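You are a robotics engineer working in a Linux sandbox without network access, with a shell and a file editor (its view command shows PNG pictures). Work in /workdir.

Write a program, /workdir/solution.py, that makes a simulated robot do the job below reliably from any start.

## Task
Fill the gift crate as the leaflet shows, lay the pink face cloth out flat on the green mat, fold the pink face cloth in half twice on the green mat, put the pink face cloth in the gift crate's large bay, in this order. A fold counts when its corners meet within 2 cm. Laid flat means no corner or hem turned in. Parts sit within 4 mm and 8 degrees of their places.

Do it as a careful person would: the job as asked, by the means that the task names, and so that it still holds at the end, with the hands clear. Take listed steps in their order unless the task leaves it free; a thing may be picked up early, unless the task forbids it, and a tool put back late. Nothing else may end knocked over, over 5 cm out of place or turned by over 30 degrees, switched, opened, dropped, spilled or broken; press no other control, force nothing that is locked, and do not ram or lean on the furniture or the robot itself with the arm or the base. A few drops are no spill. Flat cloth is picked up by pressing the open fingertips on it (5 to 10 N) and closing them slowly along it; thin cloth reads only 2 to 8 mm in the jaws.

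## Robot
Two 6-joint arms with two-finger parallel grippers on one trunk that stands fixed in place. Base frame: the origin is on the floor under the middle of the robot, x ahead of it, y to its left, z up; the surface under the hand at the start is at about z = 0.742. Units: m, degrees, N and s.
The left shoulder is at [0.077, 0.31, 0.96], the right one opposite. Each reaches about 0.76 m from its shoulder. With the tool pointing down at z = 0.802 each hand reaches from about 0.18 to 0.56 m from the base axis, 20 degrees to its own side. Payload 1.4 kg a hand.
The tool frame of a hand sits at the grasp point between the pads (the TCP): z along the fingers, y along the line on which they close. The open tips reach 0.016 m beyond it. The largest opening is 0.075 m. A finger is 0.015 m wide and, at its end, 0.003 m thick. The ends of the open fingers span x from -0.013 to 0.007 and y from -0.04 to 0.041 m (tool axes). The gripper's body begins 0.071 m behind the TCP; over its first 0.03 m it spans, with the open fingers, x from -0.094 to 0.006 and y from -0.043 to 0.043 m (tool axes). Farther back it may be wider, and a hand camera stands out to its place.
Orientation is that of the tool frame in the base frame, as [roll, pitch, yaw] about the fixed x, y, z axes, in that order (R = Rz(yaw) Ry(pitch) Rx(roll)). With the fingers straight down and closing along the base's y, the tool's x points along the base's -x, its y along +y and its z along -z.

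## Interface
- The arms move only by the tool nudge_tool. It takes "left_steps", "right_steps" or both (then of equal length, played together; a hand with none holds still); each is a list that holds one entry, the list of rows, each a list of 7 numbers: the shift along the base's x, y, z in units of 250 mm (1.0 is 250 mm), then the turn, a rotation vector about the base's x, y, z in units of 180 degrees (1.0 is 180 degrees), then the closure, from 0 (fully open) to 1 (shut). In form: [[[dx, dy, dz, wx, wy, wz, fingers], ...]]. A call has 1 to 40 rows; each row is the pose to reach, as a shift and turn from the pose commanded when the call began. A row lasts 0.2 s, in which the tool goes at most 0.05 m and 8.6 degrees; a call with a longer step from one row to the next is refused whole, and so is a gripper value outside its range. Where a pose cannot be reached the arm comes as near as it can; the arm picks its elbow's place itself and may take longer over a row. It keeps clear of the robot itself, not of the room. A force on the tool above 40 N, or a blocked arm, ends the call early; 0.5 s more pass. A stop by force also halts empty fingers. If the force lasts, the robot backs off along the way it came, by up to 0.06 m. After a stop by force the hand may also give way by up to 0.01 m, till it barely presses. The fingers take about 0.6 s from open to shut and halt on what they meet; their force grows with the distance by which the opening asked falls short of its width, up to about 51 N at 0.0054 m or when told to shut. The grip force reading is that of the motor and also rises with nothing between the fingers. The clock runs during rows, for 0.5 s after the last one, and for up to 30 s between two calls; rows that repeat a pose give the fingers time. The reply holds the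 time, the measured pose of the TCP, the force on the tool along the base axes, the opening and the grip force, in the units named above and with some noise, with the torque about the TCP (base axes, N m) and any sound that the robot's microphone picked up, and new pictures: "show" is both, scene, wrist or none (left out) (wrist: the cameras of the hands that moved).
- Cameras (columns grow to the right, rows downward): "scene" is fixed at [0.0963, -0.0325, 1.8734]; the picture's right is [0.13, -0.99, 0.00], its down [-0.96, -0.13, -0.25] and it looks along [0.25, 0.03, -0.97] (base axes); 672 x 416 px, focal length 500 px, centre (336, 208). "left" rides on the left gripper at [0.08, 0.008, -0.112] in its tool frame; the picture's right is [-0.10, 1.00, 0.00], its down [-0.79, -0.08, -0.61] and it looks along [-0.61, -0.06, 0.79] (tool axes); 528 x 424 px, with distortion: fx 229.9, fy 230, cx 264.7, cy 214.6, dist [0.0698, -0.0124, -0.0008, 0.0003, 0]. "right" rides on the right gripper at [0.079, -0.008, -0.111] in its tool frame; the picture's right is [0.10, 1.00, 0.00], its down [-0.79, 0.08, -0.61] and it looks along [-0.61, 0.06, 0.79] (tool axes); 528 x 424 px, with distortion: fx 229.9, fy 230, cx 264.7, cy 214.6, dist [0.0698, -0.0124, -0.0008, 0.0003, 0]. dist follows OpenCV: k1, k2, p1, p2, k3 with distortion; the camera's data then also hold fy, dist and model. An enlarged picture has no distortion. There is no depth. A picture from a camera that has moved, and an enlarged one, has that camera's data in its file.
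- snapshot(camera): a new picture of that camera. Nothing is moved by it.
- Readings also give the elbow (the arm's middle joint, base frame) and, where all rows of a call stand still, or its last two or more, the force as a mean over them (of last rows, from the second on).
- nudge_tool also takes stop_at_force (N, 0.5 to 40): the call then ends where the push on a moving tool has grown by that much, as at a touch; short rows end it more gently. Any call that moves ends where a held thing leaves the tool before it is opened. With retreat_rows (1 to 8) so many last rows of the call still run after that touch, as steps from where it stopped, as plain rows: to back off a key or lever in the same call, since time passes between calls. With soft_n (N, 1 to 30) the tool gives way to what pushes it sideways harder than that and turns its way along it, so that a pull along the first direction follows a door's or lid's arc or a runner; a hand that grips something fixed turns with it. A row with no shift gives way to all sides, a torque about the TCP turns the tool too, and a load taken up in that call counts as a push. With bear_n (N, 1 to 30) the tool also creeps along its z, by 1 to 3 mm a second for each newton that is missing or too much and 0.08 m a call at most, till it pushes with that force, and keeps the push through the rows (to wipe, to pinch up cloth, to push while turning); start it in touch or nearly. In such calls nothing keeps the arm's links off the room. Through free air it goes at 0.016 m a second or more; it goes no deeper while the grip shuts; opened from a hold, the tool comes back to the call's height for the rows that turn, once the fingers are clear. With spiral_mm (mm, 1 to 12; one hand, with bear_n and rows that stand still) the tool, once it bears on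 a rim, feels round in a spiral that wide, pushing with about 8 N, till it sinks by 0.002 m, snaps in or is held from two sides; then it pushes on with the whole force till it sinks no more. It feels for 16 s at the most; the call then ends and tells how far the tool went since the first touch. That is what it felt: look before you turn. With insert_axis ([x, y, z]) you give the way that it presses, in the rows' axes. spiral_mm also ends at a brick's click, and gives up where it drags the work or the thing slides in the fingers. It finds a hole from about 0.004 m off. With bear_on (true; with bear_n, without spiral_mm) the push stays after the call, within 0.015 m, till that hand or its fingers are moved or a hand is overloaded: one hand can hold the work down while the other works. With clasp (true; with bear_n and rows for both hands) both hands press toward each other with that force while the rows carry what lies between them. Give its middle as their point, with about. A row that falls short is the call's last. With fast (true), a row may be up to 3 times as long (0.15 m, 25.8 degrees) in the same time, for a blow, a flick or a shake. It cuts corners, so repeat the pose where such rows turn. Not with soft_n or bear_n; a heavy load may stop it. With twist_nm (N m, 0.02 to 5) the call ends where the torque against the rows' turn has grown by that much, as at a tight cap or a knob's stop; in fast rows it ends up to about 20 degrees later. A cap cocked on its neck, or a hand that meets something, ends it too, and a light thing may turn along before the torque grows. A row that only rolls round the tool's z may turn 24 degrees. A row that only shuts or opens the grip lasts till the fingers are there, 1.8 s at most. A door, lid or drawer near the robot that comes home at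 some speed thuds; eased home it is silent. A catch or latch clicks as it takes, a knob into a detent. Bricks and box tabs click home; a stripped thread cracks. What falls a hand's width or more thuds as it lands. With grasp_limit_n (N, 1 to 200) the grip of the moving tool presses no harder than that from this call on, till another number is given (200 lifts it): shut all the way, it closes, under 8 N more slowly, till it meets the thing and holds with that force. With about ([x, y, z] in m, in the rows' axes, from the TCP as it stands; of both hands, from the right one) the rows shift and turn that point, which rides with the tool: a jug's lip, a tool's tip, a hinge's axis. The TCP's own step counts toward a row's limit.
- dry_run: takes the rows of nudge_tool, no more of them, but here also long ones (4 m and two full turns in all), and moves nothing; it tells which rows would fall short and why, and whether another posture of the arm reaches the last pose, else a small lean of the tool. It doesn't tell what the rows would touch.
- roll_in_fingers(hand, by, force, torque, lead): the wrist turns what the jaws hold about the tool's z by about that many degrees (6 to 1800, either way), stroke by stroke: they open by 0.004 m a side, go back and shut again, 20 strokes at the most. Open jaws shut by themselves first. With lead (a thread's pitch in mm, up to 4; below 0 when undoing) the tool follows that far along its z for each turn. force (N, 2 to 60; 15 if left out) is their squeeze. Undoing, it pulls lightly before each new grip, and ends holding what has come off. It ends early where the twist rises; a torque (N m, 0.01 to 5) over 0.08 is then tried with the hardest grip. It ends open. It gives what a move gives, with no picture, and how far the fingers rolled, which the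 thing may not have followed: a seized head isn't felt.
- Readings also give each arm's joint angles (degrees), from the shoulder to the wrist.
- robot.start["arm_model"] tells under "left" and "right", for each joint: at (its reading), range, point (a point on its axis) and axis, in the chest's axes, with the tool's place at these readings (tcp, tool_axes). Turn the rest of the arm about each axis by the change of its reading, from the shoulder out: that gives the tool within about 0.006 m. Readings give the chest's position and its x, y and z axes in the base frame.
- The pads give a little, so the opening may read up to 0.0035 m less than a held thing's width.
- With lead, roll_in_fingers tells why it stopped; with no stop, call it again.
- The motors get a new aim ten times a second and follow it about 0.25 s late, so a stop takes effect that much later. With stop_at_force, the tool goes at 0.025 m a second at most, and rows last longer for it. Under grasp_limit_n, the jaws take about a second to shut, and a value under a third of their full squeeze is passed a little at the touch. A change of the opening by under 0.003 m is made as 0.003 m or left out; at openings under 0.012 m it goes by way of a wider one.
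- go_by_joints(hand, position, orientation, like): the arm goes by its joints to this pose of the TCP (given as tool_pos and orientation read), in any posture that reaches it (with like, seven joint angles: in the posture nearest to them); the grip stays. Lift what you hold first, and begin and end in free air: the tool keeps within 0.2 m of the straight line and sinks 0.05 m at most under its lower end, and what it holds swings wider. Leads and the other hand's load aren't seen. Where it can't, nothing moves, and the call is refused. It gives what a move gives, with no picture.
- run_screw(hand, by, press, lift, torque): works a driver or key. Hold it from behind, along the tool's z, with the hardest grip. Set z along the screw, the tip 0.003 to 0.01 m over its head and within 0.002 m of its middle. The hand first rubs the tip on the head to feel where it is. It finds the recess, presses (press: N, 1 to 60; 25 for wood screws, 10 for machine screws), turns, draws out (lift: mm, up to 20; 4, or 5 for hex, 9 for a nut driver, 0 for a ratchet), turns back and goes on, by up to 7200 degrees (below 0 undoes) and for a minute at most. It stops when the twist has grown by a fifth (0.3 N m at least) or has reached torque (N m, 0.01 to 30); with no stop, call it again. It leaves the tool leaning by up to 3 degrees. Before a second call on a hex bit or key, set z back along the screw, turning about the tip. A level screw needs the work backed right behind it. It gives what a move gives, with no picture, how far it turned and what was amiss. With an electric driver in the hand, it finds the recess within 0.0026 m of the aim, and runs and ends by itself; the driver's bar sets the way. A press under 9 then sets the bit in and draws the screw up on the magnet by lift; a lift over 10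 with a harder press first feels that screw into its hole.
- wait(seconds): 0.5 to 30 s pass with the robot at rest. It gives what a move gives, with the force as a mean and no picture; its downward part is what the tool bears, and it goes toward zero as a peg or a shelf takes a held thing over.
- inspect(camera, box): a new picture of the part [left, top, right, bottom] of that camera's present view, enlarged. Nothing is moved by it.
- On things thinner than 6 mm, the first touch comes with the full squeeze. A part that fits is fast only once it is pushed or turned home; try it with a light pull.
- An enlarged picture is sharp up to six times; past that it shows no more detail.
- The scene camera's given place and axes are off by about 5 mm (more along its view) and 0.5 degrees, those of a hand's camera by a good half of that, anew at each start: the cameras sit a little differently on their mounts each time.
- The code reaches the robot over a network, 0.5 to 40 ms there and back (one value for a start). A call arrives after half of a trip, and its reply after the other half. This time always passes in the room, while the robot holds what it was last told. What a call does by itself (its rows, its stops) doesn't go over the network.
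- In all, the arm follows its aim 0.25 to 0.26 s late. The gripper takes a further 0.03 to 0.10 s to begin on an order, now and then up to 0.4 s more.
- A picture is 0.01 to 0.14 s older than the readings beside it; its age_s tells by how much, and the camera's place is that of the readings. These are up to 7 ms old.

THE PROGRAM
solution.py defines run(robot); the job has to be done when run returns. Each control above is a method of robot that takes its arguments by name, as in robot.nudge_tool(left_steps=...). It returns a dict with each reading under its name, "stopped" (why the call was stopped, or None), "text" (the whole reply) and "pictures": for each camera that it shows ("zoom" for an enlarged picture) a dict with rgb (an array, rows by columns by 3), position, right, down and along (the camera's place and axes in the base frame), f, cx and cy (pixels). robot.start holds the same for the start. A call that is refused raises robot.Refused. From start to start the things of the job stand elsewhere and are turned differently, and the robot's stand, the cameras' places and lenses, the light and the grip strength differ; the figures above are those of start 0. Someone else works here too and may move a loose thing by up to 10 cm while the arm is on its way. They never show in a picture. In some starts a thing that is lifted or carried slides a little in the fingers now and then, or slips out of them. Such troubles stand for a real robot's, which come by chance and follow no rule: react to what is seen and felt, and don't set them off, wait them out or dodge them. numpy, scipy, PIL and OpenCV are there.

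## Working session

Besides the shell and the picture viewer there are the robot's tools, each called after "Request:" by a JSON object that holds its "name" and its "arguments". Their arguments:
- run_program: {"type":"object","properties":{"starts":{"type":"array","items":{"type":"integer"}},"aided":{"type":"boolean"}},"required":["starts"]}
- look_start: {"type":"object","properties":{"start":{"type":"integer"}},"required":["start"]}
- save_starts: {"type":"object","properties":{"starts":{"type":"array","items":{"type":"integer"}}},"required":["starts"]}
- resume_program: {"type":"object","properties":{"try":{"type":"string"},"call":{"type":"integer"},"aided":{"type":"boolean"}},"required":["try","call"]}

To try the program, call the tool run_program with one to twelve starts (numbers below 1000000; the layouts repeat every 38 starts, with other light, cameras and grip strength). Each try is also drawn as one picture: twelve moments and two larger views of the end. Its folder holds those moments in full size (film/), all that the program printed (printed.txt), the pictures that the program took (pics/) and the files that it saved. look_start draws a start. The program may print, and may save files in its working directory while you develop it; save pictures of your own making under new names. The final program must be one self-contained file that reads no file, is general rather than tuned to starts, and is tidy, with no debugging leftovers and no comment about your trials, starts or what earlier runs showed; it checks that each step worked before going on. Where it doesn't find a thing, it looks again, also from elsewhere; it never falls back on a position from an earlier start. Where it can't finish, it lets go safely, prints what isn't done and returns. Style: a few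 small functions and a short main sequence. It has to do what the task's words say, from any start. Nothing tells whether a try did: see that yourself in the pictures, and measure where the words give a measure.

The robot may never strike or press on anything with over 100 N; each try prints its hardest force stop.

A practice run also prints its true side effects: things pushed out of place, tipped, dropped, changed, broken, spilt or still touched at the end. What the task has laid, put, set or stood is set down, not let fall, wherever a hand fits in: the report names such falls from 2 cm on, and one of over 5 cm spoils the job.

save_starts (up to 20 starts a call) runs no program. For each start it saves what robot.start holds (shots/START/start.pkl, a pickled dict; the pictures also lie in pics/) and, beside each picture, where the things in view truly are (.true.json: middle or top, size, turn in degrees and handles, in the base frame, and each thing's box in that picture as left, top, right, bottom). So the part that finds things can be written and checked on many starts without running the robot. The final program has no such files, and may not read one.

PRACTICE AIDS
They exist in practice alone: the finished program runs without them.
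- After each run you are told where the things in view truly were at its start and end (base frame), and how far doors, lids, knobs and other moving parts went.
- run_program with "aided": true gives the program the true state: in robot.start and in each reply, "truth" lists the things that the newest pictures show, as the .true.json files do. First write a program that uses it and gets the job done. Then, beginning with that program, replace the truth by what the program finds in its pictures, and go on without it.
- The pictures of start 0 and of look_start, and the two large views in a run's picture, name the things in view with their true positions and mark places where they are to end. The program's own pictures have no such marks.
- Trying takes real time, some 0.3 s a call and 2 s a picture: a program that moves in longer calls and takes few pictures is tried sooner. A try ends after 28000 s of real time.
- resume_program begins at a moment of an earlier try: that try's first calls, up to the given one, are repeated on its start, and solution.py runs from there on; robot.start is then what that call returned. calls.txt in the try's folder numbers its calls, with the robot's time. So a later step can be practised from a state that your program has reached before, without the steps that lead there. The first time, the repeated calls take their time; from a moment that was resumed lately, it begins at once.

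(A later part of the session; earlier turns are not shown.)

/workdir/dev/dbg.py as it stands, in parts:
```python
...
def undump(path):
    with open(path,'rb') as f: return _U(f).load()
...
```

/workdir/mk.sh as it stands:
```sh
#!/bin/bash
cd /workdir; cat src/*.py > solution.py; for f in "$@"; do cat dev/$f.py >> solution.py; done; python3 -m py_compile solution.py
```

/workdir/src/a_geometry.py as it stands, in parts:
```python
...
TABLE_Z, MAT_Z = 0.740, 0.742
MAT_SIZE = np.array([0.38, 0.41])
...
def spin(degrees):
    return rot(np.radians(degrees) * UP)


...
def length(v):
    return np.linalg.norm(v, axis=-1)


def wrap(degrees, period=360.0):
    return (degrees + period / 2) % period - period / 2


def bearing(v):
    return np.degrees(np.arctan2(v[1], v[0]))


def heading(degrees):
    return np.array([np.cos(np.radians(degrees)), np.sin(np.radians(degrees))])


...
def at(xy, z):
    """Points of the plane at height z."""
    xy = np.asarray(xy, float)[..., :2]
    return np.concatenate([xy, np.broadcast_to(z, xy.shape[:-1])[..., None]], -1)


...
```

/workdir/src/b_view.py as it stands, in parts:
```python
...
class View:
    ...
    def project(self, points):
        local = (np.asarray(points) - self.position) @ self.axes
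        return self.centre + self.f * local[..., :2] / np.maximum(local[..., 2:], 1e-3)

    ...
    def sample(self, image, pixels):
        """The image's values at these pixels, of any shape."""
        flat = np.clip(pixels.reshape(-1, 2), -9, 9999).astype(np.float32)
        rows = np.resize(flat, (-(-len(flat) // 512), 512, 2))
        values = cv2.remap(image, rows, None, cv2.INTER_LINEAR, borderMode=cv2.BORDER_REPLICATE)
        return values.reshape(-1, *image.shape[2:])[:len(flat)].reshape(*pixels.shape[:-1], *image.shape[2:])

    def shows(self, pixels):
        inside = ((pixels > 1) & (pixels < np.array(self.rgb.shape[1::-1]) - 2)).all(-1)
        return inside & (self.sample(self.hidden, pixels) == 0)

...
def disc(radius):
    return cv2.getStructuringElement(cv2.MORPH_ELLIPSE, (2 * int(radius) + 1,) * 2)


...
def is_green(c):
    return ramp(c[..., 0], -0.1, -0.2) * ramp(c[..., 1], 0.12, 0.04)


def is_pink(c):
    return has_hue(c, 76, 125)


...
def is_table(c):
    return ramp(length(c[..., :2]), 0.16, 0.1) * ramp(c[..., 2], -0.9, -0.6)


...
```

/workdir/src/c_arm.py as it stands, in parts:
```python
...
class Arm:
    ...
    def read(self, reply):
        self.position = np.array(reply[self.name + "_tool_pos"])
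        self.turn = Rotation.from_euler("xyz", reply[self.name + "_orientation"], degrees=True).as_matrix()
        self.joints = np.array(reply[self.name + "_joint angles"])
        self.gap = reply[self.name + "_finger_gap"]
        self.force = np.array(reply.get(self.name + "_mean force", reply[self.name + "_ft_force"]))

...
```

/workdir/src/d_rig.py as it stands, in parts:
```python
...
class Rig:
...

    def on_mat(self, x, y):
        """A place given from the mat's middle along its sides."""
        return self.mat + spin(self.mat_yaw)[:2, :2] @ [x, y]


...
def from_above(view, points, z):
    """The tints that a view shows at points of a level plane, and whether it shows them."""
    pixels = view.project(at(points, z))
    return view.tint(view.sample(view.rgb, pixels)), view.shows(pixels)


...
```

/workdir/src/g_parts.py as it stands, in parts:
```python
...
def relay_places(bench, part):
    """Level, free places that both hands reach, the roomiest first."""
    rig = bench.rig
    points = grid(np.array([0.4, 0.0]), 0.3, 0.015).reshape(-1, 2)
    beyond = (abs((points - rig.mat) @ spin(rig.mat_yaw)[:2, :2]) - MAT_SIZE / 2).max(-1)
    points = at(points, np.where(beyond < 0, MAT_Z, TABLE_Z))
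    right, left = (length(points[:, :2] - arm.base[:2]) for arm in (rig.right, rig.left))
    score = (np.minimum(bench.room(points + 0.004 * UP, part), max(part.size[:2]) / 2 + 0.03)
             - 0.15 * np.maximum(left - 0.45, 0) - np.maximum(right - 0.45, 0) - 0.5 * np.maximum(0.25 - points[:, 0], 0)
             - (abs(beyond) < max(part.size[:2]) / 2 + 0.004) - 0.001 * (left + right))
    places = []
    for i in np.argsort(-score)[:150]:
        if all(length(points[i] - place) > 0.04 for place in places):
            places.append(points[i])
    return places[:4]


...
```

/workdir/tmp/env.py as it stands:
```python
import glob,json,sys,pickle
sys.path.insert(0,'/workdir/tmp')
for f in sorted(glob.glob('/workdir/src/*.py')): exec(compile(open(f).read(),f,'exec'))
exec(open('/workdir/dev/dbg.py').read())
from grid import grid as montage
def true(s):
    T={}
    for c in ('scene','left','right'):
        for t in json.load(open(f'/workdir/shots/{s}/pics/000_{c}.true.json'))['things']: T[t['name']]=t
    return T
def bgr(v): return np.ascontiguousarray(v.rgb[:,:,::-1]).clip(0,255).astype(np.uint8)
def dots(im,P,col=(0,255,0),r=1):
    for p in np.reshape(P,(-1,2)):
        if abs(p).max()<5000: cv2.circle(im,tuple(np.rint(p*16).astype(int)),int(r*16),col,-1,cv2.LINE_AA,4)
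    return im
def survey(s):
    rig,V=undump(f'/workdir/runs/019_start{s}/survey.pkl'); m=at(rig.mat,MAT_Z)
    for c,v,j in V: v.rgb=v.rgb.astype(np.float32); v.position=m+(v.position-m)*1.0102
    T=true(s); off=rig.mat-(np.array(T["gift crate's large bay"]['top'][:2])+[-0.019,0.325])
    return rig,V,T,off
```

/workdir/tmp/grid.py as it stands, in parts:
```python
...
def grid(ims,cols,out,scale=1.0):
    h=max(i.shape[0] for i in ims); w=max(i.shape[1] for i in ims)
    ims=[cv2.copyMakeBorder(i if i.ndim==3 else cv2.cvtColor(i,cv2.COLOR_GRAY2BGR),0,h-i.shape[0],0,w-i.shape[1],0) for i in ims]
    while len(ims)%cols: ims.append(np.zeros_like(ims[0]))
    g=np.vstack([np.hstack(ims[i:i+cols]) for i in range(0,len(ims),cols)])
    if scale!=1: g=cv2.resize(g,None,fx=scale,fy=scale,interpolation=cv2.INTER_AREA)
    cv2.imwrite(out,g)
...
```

View /workdir/tmp/a.png

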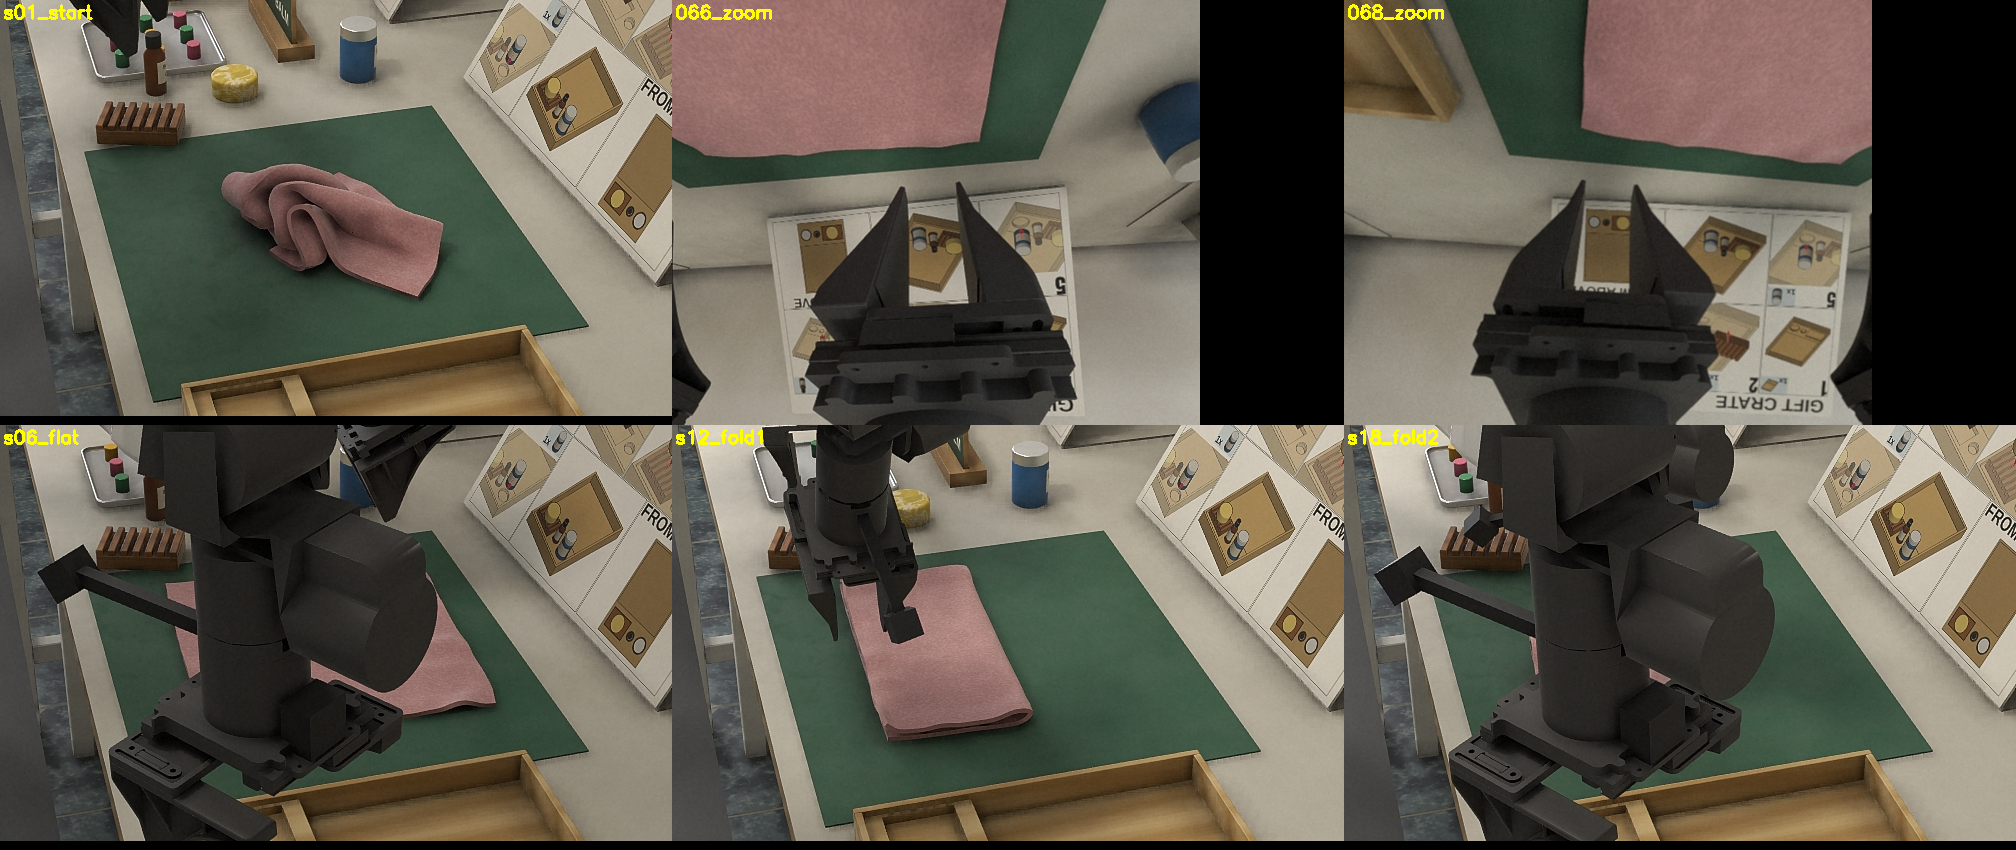

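```bash
cd /workdir && ./mk.sh dbg c1
```

```text
(no output)
```

Request:
{"name": "run_program", "arguments": {"starts": [8,23,31,33,36], "aided": true}}

```text
start 8: the program ran to its end; ended at 47 s after 35 calls; force stops 0; side effects: none; picture: runs/027_start8/film.png
truly, at the start (base frame, m): soap dish middle [0.407, 0.204, 0.753], turned 116.0 degrees; round soap middle [0.756, 0.125, 0.752], turned -179.0 degrees; bath oil vial middle [0.496, 0.268, 0.776], turned -126.0 degrees; salt jar middle [0.567, 0.231, 0.773], turned 65.0 degrees; pink face cloth middle [0.471, -0.034, 0.761], its own corners [[0.468, 0.029, 0.748], [0.404, -0.033, 0.745], [0.483, -0.179, 0.745], [0.564, 0.024, 0.749]], 38% lying open; green mat top [0.483, -0.025, 0.742], turned 90.0 degrees; gift crate's large bay top [0.502, -0.35, 0.745], turned 90.0 degrees; yellow cap middle [0.362, 0.441, 0.753], turned -90.0 degrees; pink cap middle [0.362, 0.4, 0.753], turned -90.0 degrees; green cap middle [0.362, 0.359, 0.753], turned -90.0 degrees; green cap middle [0.403, 0.441, 0.753], turned -90.0 degrees; yellow cap middle [0.403, 0.4, 0.753], turned -90.0 degrees; yellow cap middle [0.403, 0.359, 0.753], turned -90.0 degrees; cap tray middle [0.403, 0.4, 0.744], turned -90.0 degrees; pink cap middle [0.444, 0.441, 0.753], turned -90.0 degrees; green cap middle [0.444, 0.4, 0.753], turned -90.0 degrees
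truly, at the end (base frame, m): soap dish middle [0.407, 0.204, 0.753], turned 116.0 degrees; round soap middle [0.756, 0.125, 0.752], turned -179.0 degrees; bath oil vial middle [0.496, 0.268, 0.776], turned -126.0 degrees; salt jar middle [0.567, 0.231, 0.773], turned 65.0 degrees; pink face cloth middle [0.471, -0.034, 0.761], its own corners [[0.468, 0.029, 0.748], [0.404, -0.033, 0.745], [0.483, -0.179, 0.745], [0.564, 0.024, 0.749]], 38% lying open; green mat top [0.483, -0.025, 0.742], turned 90.0 degrees; gift crate's large bay top [0.502, -0.35, 0.745], turned 90.0 degrees; yellow cap middle [0.362, 0.441, 0.753], turned -90.0 degrees; pink cap middle [0.362, 0.4, 0.753], turned -90.0 degrees; green cap middle [0.403, 0.441, 0.753], turned -90.0 degrees; lavender soap middle [0.418, -0.545, 0.752], turned -86.0 degrees; green cap middle [0.362, 0.359, 0.753], turned -90.0 degrees; yellow cap middle [0.403, 0.4, 0.753], turned -90.0 degrees; brown soap box left front ear middle [0.371, -0.659, 0.741], turned to 0.0 degrees (shut 90.0, open 0.0); cap tray middle [0.403, 0.4, 0.744], turned -90.0 degrees; pink cap middle [0.444, 0.441, 0.753], turned -90.0 degrees
truly, parts that move: brown soap box left front ear turns from 90 (shut) to 0 (open) degrees: 0 at the start, 0 to 0 on the way, 0 at the end; brown soap box inner wall turns from 90 (shut) to 0 (open) degrees: 0 at the start, 0 to 0 on the way, 0 at the end; brown soap box wall top turns from 90 (shut) to 0 (open) degrees: 0 at the start, 0 to 0 on the way, 0 at the end; brown soap box left side turns from 90 (shut) to 0 (open) degrees: 0 at the start, 0 to 0 on the way, 0 at the end; brown soap box front wall turns from 90 (shut) to 0 (open) degrees: -0 at the start, -0 to -0 on the way, -0 at the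 end

start 23: the program ran to its end; ended at 56 s after 40 calls; force stops 0; side effects: none; picture: runs/027_start23/film.png
truly, at the start (base frame, m): soap dish middle [0.228, 0.139, 0.751], turned -101.0 degrees; round soap middle [0.514, 0.202, 0.752], turned 40.0 degrees; bath oil vial middle [0.424, 0.142, 0.776], turned 58.0 degrees; salt jar middle [0.566, 0.107, 0.773], turned 82.0 degrees; pink face cloth middle [0.359, -0.088, 0.761], its own corners [[0.335, -0.013, 0.751], [0.302, -0.114, 0.745], [0.419, -0.215, 0.745], [0.399, 0.002, 0.749]], 36% lying open; green mat top [0.333, -0.125, 0.742], turned 90.0 degrees; gift crate's large bay top [0.352, -0.45, 0.745], turned 90.0 degrees; pink cap middle [0.294, 0.341, 0.753], turned -90.0 degrees; green cap middle [0.253, 0.341, 0.753], turned -90.0 degrees; lip balm display middle [0.363, 0.5, 0.782], turned -90.0 degrees; yellow cap middle [0.212, 0.341, 0.753], turned -90.0 degrees; green cap middle [0.294, 0.3, 0.753], turned -90.0 degrees; yellow cap middle [0.253, 0.3, 0.753], turned -90.0 degrees; display sign middle [0.408, 0.3, 0.78], turned -90.0 degrees; pink cap middle [0.212, 0.3, 0.753], turned -90.0 degrees; cap tray middle [0.253, 0.3, 0.744], turned -90.0 degrees
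truly, at the end (base frame, m): soap dish middle [0.228, 0.139, 0.751], turned -101.0 degrees; round soap middle [0.514, 0.202, 0.752], turned 40.0 degrees; bath oil vial middle [0.424, 0.142, 0.776], turned 58.0 degrees; salt jar middle [0.566, 0.107, 0.773], turned 82.0 degrees; pink face cloth middle [0.359, -0.088, 0.761], its own corners [[0.335, -0.013, 0.751], [0.302, -0.114, 0.745], [0.419, -0.215, 0.745], [0.399, 0.002, 0.749]], 36% lying open; green mat top [0.333, -0.125, 0.742], turned 90.0 degrees; gift crate's large bay top [0.352, -0.45, 0.745], turned 90.0 degrees; mint lip balm middle [0.272, 0.654, 0.776], turned -40.0 degrees; gift crate middle [0.308, -0.45, 0.756], turned -90.0 degrees; rose lip balm middle [0.318, 0.654, 0.776], turned -40.0 degrees; lavender soap middle [0.268, -0.645, 0.752], turned -86.0 degrees; honey lip balm middle [0.272, 0.7, 0.776], turned -90.0 degrees; lip balm display middle [0.363, 0.5, 0.782], turned -90.0 degrees; honey lip balm middle [0.364, 0.654, 0.776], turned 10.0 degrees; rose lip balm middle [0.364, 0.7, 0.776], turned 10.0 degrees; filling block middle [0.318, 0.7, 0.75], turned -90.0 degrees
truly, parts that move: brown soap box left side turns from 90 (shut) to 0 (open) degrees: 0 at the start, 0 to 0 on the way, 0 at the end; brown soap box left front ear turns from 90 (shut) to 0 (open) degrees: 0 at the start, 0 to 0 on the way, 0 at the end; brown soap box left back ear turns from 90 (shut) to 0 (open) degrees: 0 at the start, 0 to 0 on the way, 0 at the end; brown soap box front wall turns from 90 (shut) to 0 (open) degrees: -0 at the start, -0 to -0 on the way, -0 at the end; brown soap box wall top turns from 90 (shut) to 0 (open) degrees: 0 at the start, 0 to 0 on the way, 0 at the end; brown soap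 box inner wall turns from 90 (shut) to 0 (open) degrees: 0 at the start, 0 to 0 on the way, 0 at the end

start 31: the program ran to its end; ended at 50 s after 40 calls; force stops 0; side effects: none; picture: runs/027_start31/film.png
truly, at the start (base frame, m): soap dish middle [0.257, 0.149, 0.751], turned 89.0 degrees; round soap middle [0.35, 0.155, 0.752], turned 144.0 degrees; bath oil vial middle [0.609, 0.186, 0.776], turned -40.0 degrees; salt jar middle [0.45, 0.148, 0.773], turned 73.0 degrees; pink face cloth middle [0.414, -0.08, 0.762], its own corners [[0.412, -0.008, 0.745], [0.355, -0.088, 0.745], [0.447, -0.225, 0.745], [0.475, 0.006, 0.746]], 36% lying open; green mat top [0.383, -0.125, 0.742], turned 90.0 degrees; gift crate's large bay top [0.402, -0.45, 0.745], turned 90.0 degrees; green cap middle [0.303, 0.341, 0.753], turned -90.0 degrees; yellow cap middle [0.262, 0.341, 0.753], turned -90.0 degrees; pink cap middle [0.344, 0.341, 0.753], turned -90.0 degrees; yellow cap middle [0.303, 0.3, 0.753], turned -90.0 degrees; pink cap middle [0.262, 0.3, 0.753], turned -90.0 degrees; green cap middle [0.344, 0.3, 0.753], turned -90.0 degrees; cap tray middle [0.303, 0.3, 0.744], turned -90.0 degrees; lip balm display middle [0.413, 0.5, 0.782], turned -90.0 degrees; yellow cap middle [0.303, 0.259, 0.753], turned -90.0 degrees
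truly, at the end (base frame, m): soap dish middle [0.257, 0.149, 0.751], turned 89.0 degrees; round soap middle [0.35, 0.155, 0.752], turned 144.0 degrees; bath oil vial middle [0.609, 0.186, 0.776], turned -40.0 degrees; salt jar middle [0.45, 0.148, 0.773], turned 73.0 degrees; pink face cloth middle [0.414, -0.08, 0.762], its own corners [[0.412, -0.008, 0.745], [0.355, -0.088, 0.745], [0.447, -0.225, 0.745], [0.475, 0.006, 0.746]], 36% lying open; green mat top [0.383, -0.125, 0.742], turned 90.0 degrees; gift crate's large bay top [0.402, -0.45, 0.745], turned 90.0 degrees; mint lip balm middle [0.322, 0.654, 0.776], turned -40.0 degrees; gift crate middle [0.358, -0.45, 0.756], turned -90.0 degrees; lavender soap middle [0.318, -0.645, 0.752], turned -86.0 degrees; rose lip balm middle [0.368, 0.654, 0.776], turned -40.0 degrees; lip balm display middle [0.413, 0.5, 0.782], turned -90.0 degrees; honey lip balm middle [0.322, 0.7, 0.776], turned -90.0 degrees; yellow cap middle [0.262, 0.341, 0.753], turned -90.0 degrees; green cap middle [0.303, 0.341, 0.753], turned -90.0 degrees; honey lip balm middle [0.414, 0.654, 0.776], turned 10.0 degrees
truly, parts that move: brown soap box left front ear turns from 90 (shut) to 0 (open) degrees: 0 at the start, 0 to 0 on the way, 0 at the end; brown soap box left side turns from 90 (shut) to 0 (open) degrees: 0 at the start, 0 to 0 on the way, 0 at the end; brown soap box left back ear turns from 90 (shut) to 0 (open) degrees: 0 at the start, 0 to 0 on the way, 0 at the end; brown soap box inner wall turns from 90 (shut) to 0 (open) degrees: 0 at the start, 0 to 0 on the way, 0 at the end; brown soap box wall top turns from 90 (shut) to 0 (open) degrees: 0 at the start, 0 to 0 on the way, 0 at the end; brown soap box front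 wall turns from 90 (shut) to 0 (open) degrees: -0 at the start, -0 to -0 on the way, -0 at the end

start 33: the program ran to its end; ended at 56 s after 42 calls; force stops 0; side effects: none; picture: runs/027_start33/film.png
truly, at the start (base frame, m): soap dish middle [0.242, -0.017, 0.751], turned 75.0 degrees; round soap middle [0.348, -0.019, 0.752], turned -78.0 degrees; bath oil vial middle [0.686, -0.092, 0.776], turned 169.0 degrees; salt jar middle [0.489, 0.018, 0.773], turned 175.0 degrees; pink face cloth middle [0.404, -0.218, 0.763], its own corners [[0.381, -0.143, 0.751], [0.354, -0.247, 0.745], [0.472, -0.34, 0.745], [0.444, -0.123, 0.747]], 34% lying open; green mat top [0.383, -0.275, 0.742], turned 90.0 degrees; gift crate's large bay top [0.402, -0.6, 0.745], turned 90.0 degrees; lip balm display middle [0.413, 0.35, 0.782], turned -90.0 degrees; mint lip balm middle [0.322, 0.504, 0.776], turned -40.0 degrees; rose lip balm middle [0.368, 0.504, 0.776], turned -40.0 degrees; green cap middle [0.303, 0.191, 0.753], turned -90.0 degrees; pink cap middle [0.344, 0.191, 0.753], turned -90.0 degrees; yellow cap middle [0.262, 0.191, 0.753], turned -90.0 degrees; honey lip balm middle [0.414, 0.504, 0.776], turned 10.0 degrees; honey lip balm middle [0.322, 0.55, 0.776], turned -90.0 degrees; yellow cap middle [0.303, 0.15, 0.753], turned -90.0 degrees
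truly, at the end (base frame, m): soap dish middle [0.242, -0.017, 0.751], turned 75.0 degrees; round soap middle [0.348, -0.019, 0.752], turned -78.0 degrees; bath oil vial middle [0.686, -0.092, 0.776], turned 169.0 degrees; salt jar middle [0.489, 0.018, 0.773], turned 175.0 degrees; pink face cloth middle [0.404, -0.218, 0.763], its own corners [[0.381, -0.143, 0.751], [0.354, -0.247, 0.745], [0.472, -0.34, 0.745], [0.444, -0.123, 0.747]], 34% lying open; green mat top [0.383, -0.275, 0.742], turned 90.0 degrees; gift crate's large bay top [0.402, -0.6, 0.745], turned 90.0 degrees; honey lip balm middle [0.322, 0.55, 0.776], turned -90.0 degrees; mint lip balm middle [0.322, 0.504, 0.776], turned -40.0 degrees; rose lip balm middle [0.368, 0.504, 0.776], turned -40.0 degrees; honey lip balm middle [0.368, 0.596, 0.776], turned -40.0 degrees; gift crate middle [0.358, -0.6, 0.756], turned -90.0 degrees; filling block middle [0.368, 0.55, 0.75], turned -90.0 degrees; rose lip balm middle [0.414, 0.55, 0.776], turned 10.0 degrees; honey lip balm middle [0.414, 0.504, 0.776], turned 10.0 degrees; lip balm display middle [0.413, 0.35, 0.782], turned -90.0 degrees

start 36: the program ran to its end; ended at 52 s after 40 calls; force stops 0; side effects: none; picture: runs/027_start36/film.png
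truly, at the start (base frame, m): soap dish middle [0.271, 0.207, 0.751], turned -171.0 degrees; round soap middle [0.371, 0.202, 0.752], turned 106.0 degrees; bath oil vial middle [0.473, 0.188, 0.776], turned -17.0 degrees; salt jar middle [0.587, 0.25, 0.773], turned 62.0 degrees; pink face cloth middle [0.417, -0.034, 0.763], its own corners [[0.42, 0.031, 0.745], [0.362, -0.041, 0.745], [0.446, -0.171, 0.745], [0.498, 0.042, 0.747]], 35% lying open; green mat top [0.383, -0.075, 0.742], turned 90.0 degrees; gift crate's large bay top [0.402, -0.4, 0.745], turned 90.0 degrees; yellow cap middle [0.262, 0.391, 0.753], turned -90.0 degrees; green cap middle [0.303, 0.391, 0.753], turned -90.0 degrees; pink cap middle [0.262, 0.35, 0.753], turned -90.0 degrees; pink cap middle [0.344, 0.391, 0.753], turned -90.0 degrees; yellow cap middle [0.303, 0.35, 0.753], turned -90.0 degrees; green cap middle [0.344, 0.35, 0.753], turned -90.0 degrees; cap tray middle [0.303, 0.35, 0.744], turned -90.0 degrees; green cap middle [0.262, 0.309, 0.753], turned -90.0 degrees; yellow cap middle [0.303, 0.309, 0.753], turned -90.0 degrees
truly, at the end (base frame, m): soap dish middle [0.271, 0.207, 0.751], turned -171.0 degrees; round soap middle [0.371, 0.202, 0.752], turned 106.0 degrees; bath oil vial middle [0.473, 0.188, 0.776], turned -17.0 degrees; salt jar middle [0.587, 0.25, 0.773], turned 62.0 degrees; pink face cloth middle [0.417, -0.034, 0.763], its own corners [[0.42, 0.031, 0.745], [0.362, -0.041, 0.745], [0.446, -0.171, 0.745], [0.498, 0.042, 0.747]], 35% lying open; green mat top [0.383, -0.075, 0.742], turned 90.0 degrees; gift crate's large bay top [0.402, -0.4, 0.745], turned 90.0 degrees; lavender soap middle [0.318, -0.595, 0.752], turned -86.0 degrees; yellow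 cap middle [0.262, 0.391, 0.753], turned -90.0 degrees; green cap middle [0.303, 0.391, 0.753], turned -90.0 degrees; gift crate middle [0.358, -0.4, 0.756], turned -90.0 degrees; mint lip balm middle [0.322, 0.704, 0.776], turned -40.0 degrees; lip balm display middle [0.413, 0.55, 0.782], turned -90.0 degrees; pink cap middle [0.344, 0.391, 0.753], turned -90.0 degrees; pink cap middle [0.262, 0.35, 0.753], turned -90.0 degrees; rose lip balm middle [0.368, 0.704, 0.776], turned -40.0 degrees
truly, parts that move: brown soap box left side turns from 90 (shut) to 0 (open) degrees: 0 at the start, 0 to 0 on the way, 0 at the end; brown soap box left back ear turns from 90 (shut) to 0 (open) degrees: 0 at the start, 0 to 0 on the way, 0 at the end; brown soap box inner wall turns from 90 (shut) to 0 (open) degrees: 0 at the start, 0 to 0 on the way, 0 at the end; brown soap box wall top turns from 90 (shut) to 0 (open) degrees: 0 at the start, 0 to 0 on the way, 0 at the end; brown soap box front wall turns from 90 (shut) to 0 (open) degrees: -0 at the start, -0 to -0 on the way, -0 at the end; brown soap box left front ear turns from 90 (shut) to 0 (open) degrees: 0 at the start, 0 to 0 on the way, 0 at the end
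```

```bash
cd /workdir && cat > tmp/u1.py <<'E'
exec(open('/workdir/tmp/env.py').read())
def cload(s):
    mat,V,T=undump(f'runs/027_start{s}/views.pkl')
    for v in V: v.rgb=v.rgb.astype(np.float32)
    return mat,V,T,mat-np.array(T['green mat']['top'][:2])
if __name__=='__main__':
  ims=[]
  for s in (8,33,36):
    mat,V,T,off=cload(s); c=np.array(T['pink face cloth']['own_corners'])
    P=grid(c.mean(0)[:2]+off,0.15,0.001)[::-1,::-1].transpose(1,0,2)
    for v in V[2:13:2][:5]+V[-1:]:
        px=v.project(at(P,0.746)); im=v.sample(v.rgb,px)*v.shows(px)[...,None]
        im=np.ascontiguousarray(im[:,:,::-1]).astype(np.uint8)
        dots(im,((P[0,0]-(c[:,:2]+off))/0.001)[:,::-1],(0,255,255),2); ims.append(im)
    print(s,[int(v.f) for v in V])
  montage(ims,6,'tmp/a.png')
E
python3 tmp/u1.py; cat tmp/grid.py | head -20
```

```text
8 [571, 241, 576, 241, 379, 241, 590, 241, 400, 241, 241, 1504]
33 [480, 241, 541, 241, 382, 241, 406, 241, 316, 241, 249, 1051]
36 [418, 241, 573, 241, 328, 241, 267, 241, 445, 241, 328, 241, 241, 942]
import cv2,sys,numpy as np
def grid(ims,cols,out,scale=1.0):
    h=max(i.shape[0] for i in ims); w=max(i.shape[1] for i in ims)
    ims=[cv2.copyMakeBorder(i if i.ndim==3 else cv2.cvtColor(i,cv2.COLOR_GRAY2BGR),0,h-i.shape[0],0,w-i.shape[1],0) for i in ims]
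    while len(ims)%cols: ims.append(np.zeros_like(ims[0]))
    g=np.vstack([np.hstack(ims[i:i+cols]) for i in range(0,len(ims),cols)])
    if scale!=1: g=cv2.resize(g,None,fx=scale,fy=scale,interpolation=cv2.INTER_AREA)
    cv2.imwrite(out,g)
if __name__=='__main__':
    cols=int(sys.argv[1]); sc=float(sys.argv[2]); ims=[]
    for f in sys.argv[3:]:
        im=cv2.imread(f); cv2.putText(im,f.split('/')[-1][:-4],(3,18),0,0.6,(0,255,255),2); ims.append(im)
    grid(ims,cols,'/workdir/tmp/a.png',sc)
```

View /workdir/tmp/a.png

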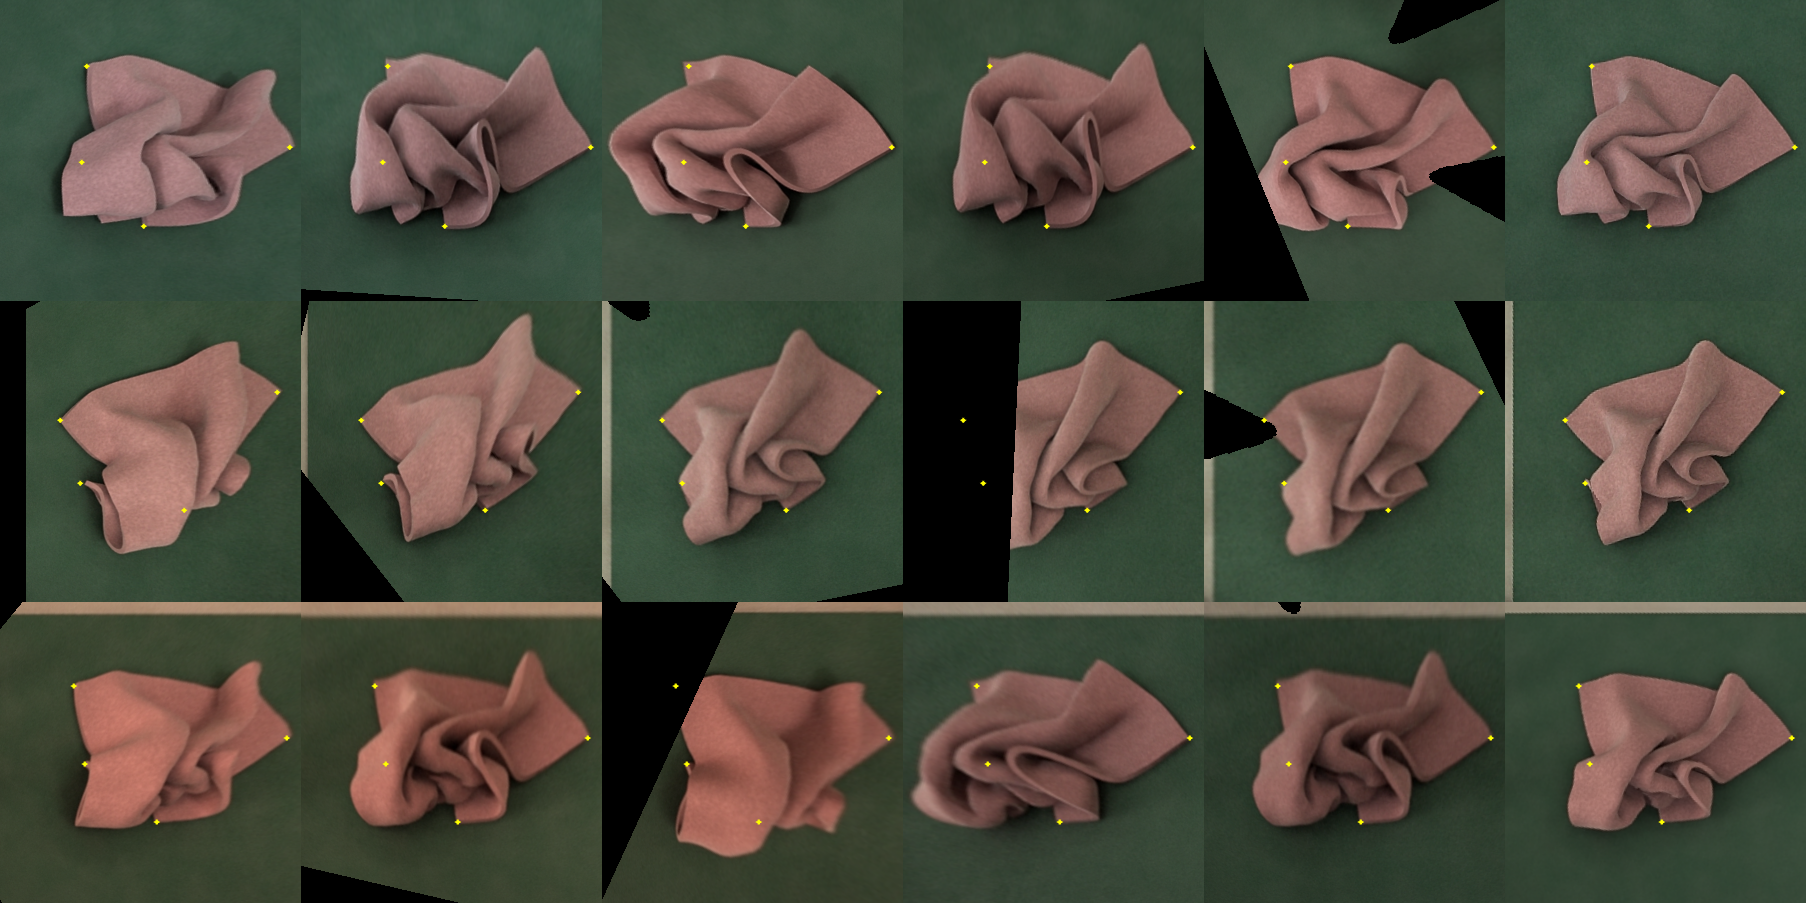

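```bash
cd /workdir && cat > src/h_cloth.py <<'E'


# ---------------------------------------------------------------- seeing the cloth

CLOTH, LAYER, STEP = 0.26, 0.005, 0.002  # its side, its thickness, and the grid on which it is mapped


def cloth_evidence(rig, view, points, z):
    """1 where a view shows cloth at points of a level plane, -1 where it shows mat or table, else 0."""
    tints, seen = from_above(view, points, z)
    return seen * (is_pink(tints) - np.maximum(is_green(tints), is_table(tints) * (rig.off_mat(points) > -0.01))), seen


@dataclass
class Corner:
    """A corner that lies bare on the mat, the way from it into the cloth, and how clearly it shows."""
    place: np.ndarray
    inward: np.ndarray
    score: float


class Cloth:
    """The cloth's outline as several views show it, and how surely each place is cloth."""

    def __init__(self, rig, views, layers, around):
        self.points = grid(around, 0.34, STEP)
        low, high = (np.array([cloth_evidence(rig, view, self.points, z) for view in views])
                     for z in (MAT_Z + 0.002, MAT_Z + LAYER * layers))
        both = np.concatenate([low, high])
        self.evidence = np.float32(both[:, 0].sum(0) / np.maximum(both[:, 1].sum(0), 3))
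        mask = cv2.morphologyEx(np.uint8((both[:, 0].min(0) > -0.3) & (self.evidence > 0.15)), cv2.MORPH_OPEN, disc(1))
        found = max(cv2.findContours(mask, cv2.RETR_EXTERNAL, cv2.CHAIN_APPROX_NONE)[0], key=cv2.contourArea,
                    default=np.zeros((1, 1, 2), np.int32))
        self.mask = cv2.drawContours(0 * mask, [found], 0, 1, -1)
        self.outline = self.points[found[:, 0, 1], found[:, 0, 0]]
        self.area, self.middle = self.mask.sum() * STEP ** 2, self.points[self.mask > 0].mean(0)

    def bare_corners(self):
        """The places that look most like a right-angled corner lying flat."""
        around, directions, scores = grid(np.zeros(2), 0.026, STEP), np.arange(0, 360, 7.5), []
        weight = (length(around) > 0.002) * (length(around) < 0.026) / (length(around) + 0.004)
        for direction in directions:
            off = wrap(bearing(np.moveaxis(around, -1, 0)) - direction)
            sectors = [(1, -38, 0), (1, 0, 38), (-1, -100, -54), (-1, 54, 100)]
            kernels = [sign * weight * (off >= low) * (off <= high) for sign, low, high in sectors] + [-weight * (abs(off) > 100)]
            scores.append(np.mean([cv2.filter2D(self.evidence, -1, np.float32(k / abs(k.sum()))) for k in kernels], 0))
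        best, direction = np.max(scores, 0), directions[np.argmax(scores, 0)]
        peaks = (best == ndimage.maximum_filter(best, 15)) & (cv2.dilate(self.mask, disc(4)) > 0)
        corners = [Corner(*found) for found in zip(self.points[peaks], heading(direction[peaks]).T, best[peaks])]
        return sorted(corners, key=lambda corner: -corner.score)[:8]
E
python3 - <<'E'
p='/workdir/src/d_rig.py'; s=open(p).read()
s=s.replace('''    def on_mat(self, x, y):''','''    def off_mat(self, points):
        """How far these points lie outside the mat."""
        return (abs((points[..., :2] - self.mat) @ spin(self.mat_yaw)[:2, :2]) - MAT_SIZE / 2).max(-1)

    def on_mat(self, x, y):''')
open(p,'w').write(s)
p='/workdir/src/g_parts.py'; s=open(p).read()
s=s.replace("beyond = (abs((points - rig.mat) @ spin(rig.mat_yaw)[:2, :2]) - MAT_SIZE / 2).max(-1)","beyond = rig.off_mat(points)")
open(p,'w').write(s)
E
cat > tmp/u2.py <<'E'
__name__='x'; exec(open('/workdir/tmp/u1.py').read()); import time
def draw(cl,c=None):
    im=cv2.cvtColor(np.uint8((cl.evidence+1)*100),cv2.COLOR_GRAY2BGR); im=cv2.resize(im,None,fx=2,fy=2)
    px=lambda p:(np.asarray(p)-cl.points[0,0])/STEP*2+0.5
    dots(im,px(cl.outline),(255,0,0),0.7)
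    for k in cl.bare_corners():
        cv2.line(im,tuple(px(k.place).astype(int)),tuple(px(k.place+0.03*k.inward).astype(int)),(0,255,0)); cv2.putText(im,f'{k.score:.2f}',tuple(px(k.place).astype(int)),0,0.4,(0,255,255))
    if c is not None: dots(im,px(c),(0,0,255),2)
    m=px(cl.middle).astype(int).clip(170,510); return im[m[1]-170:m[1]+170,m[0]-170:m[0]+170]
if __name__=='x':
  ims=[]
  for zoom in (0,1):
    for s in (8,23,31,33,36):
        mat,V,T,off=cload(s); c=np.array(T['pink face cloth']['own_corners'])[:,:2]+off
        rig=undump(f'runs/027_start{s}/cal.pkl')[0]
        t=time.time(); cl=Cloth(rig,V[1+zoom:-1:2]+V[-1:],1,mat); ims.append(draw(cl,c)); print(s,time.time()-t,cl.area)
  montage(ims,5,'tmp/a.png')
E
python3 tmp/u2.py
```

```text
8 1.4634053707122803 0.025528
23 1.4564576148986816 0.02434
31 1.4292457103729248 0.02446
33 1.3873414993286133 0.022723999999999998
36 1.461848497390747 0.022987999999999998
8 1.4360382556915283 0.024947999999999998
23 1.5039019584655762 0.023884
31 1.5019652843475342 0.023776
33 1.4370946884155273 0.022764
36 1.4972288608551025 0.0224
```

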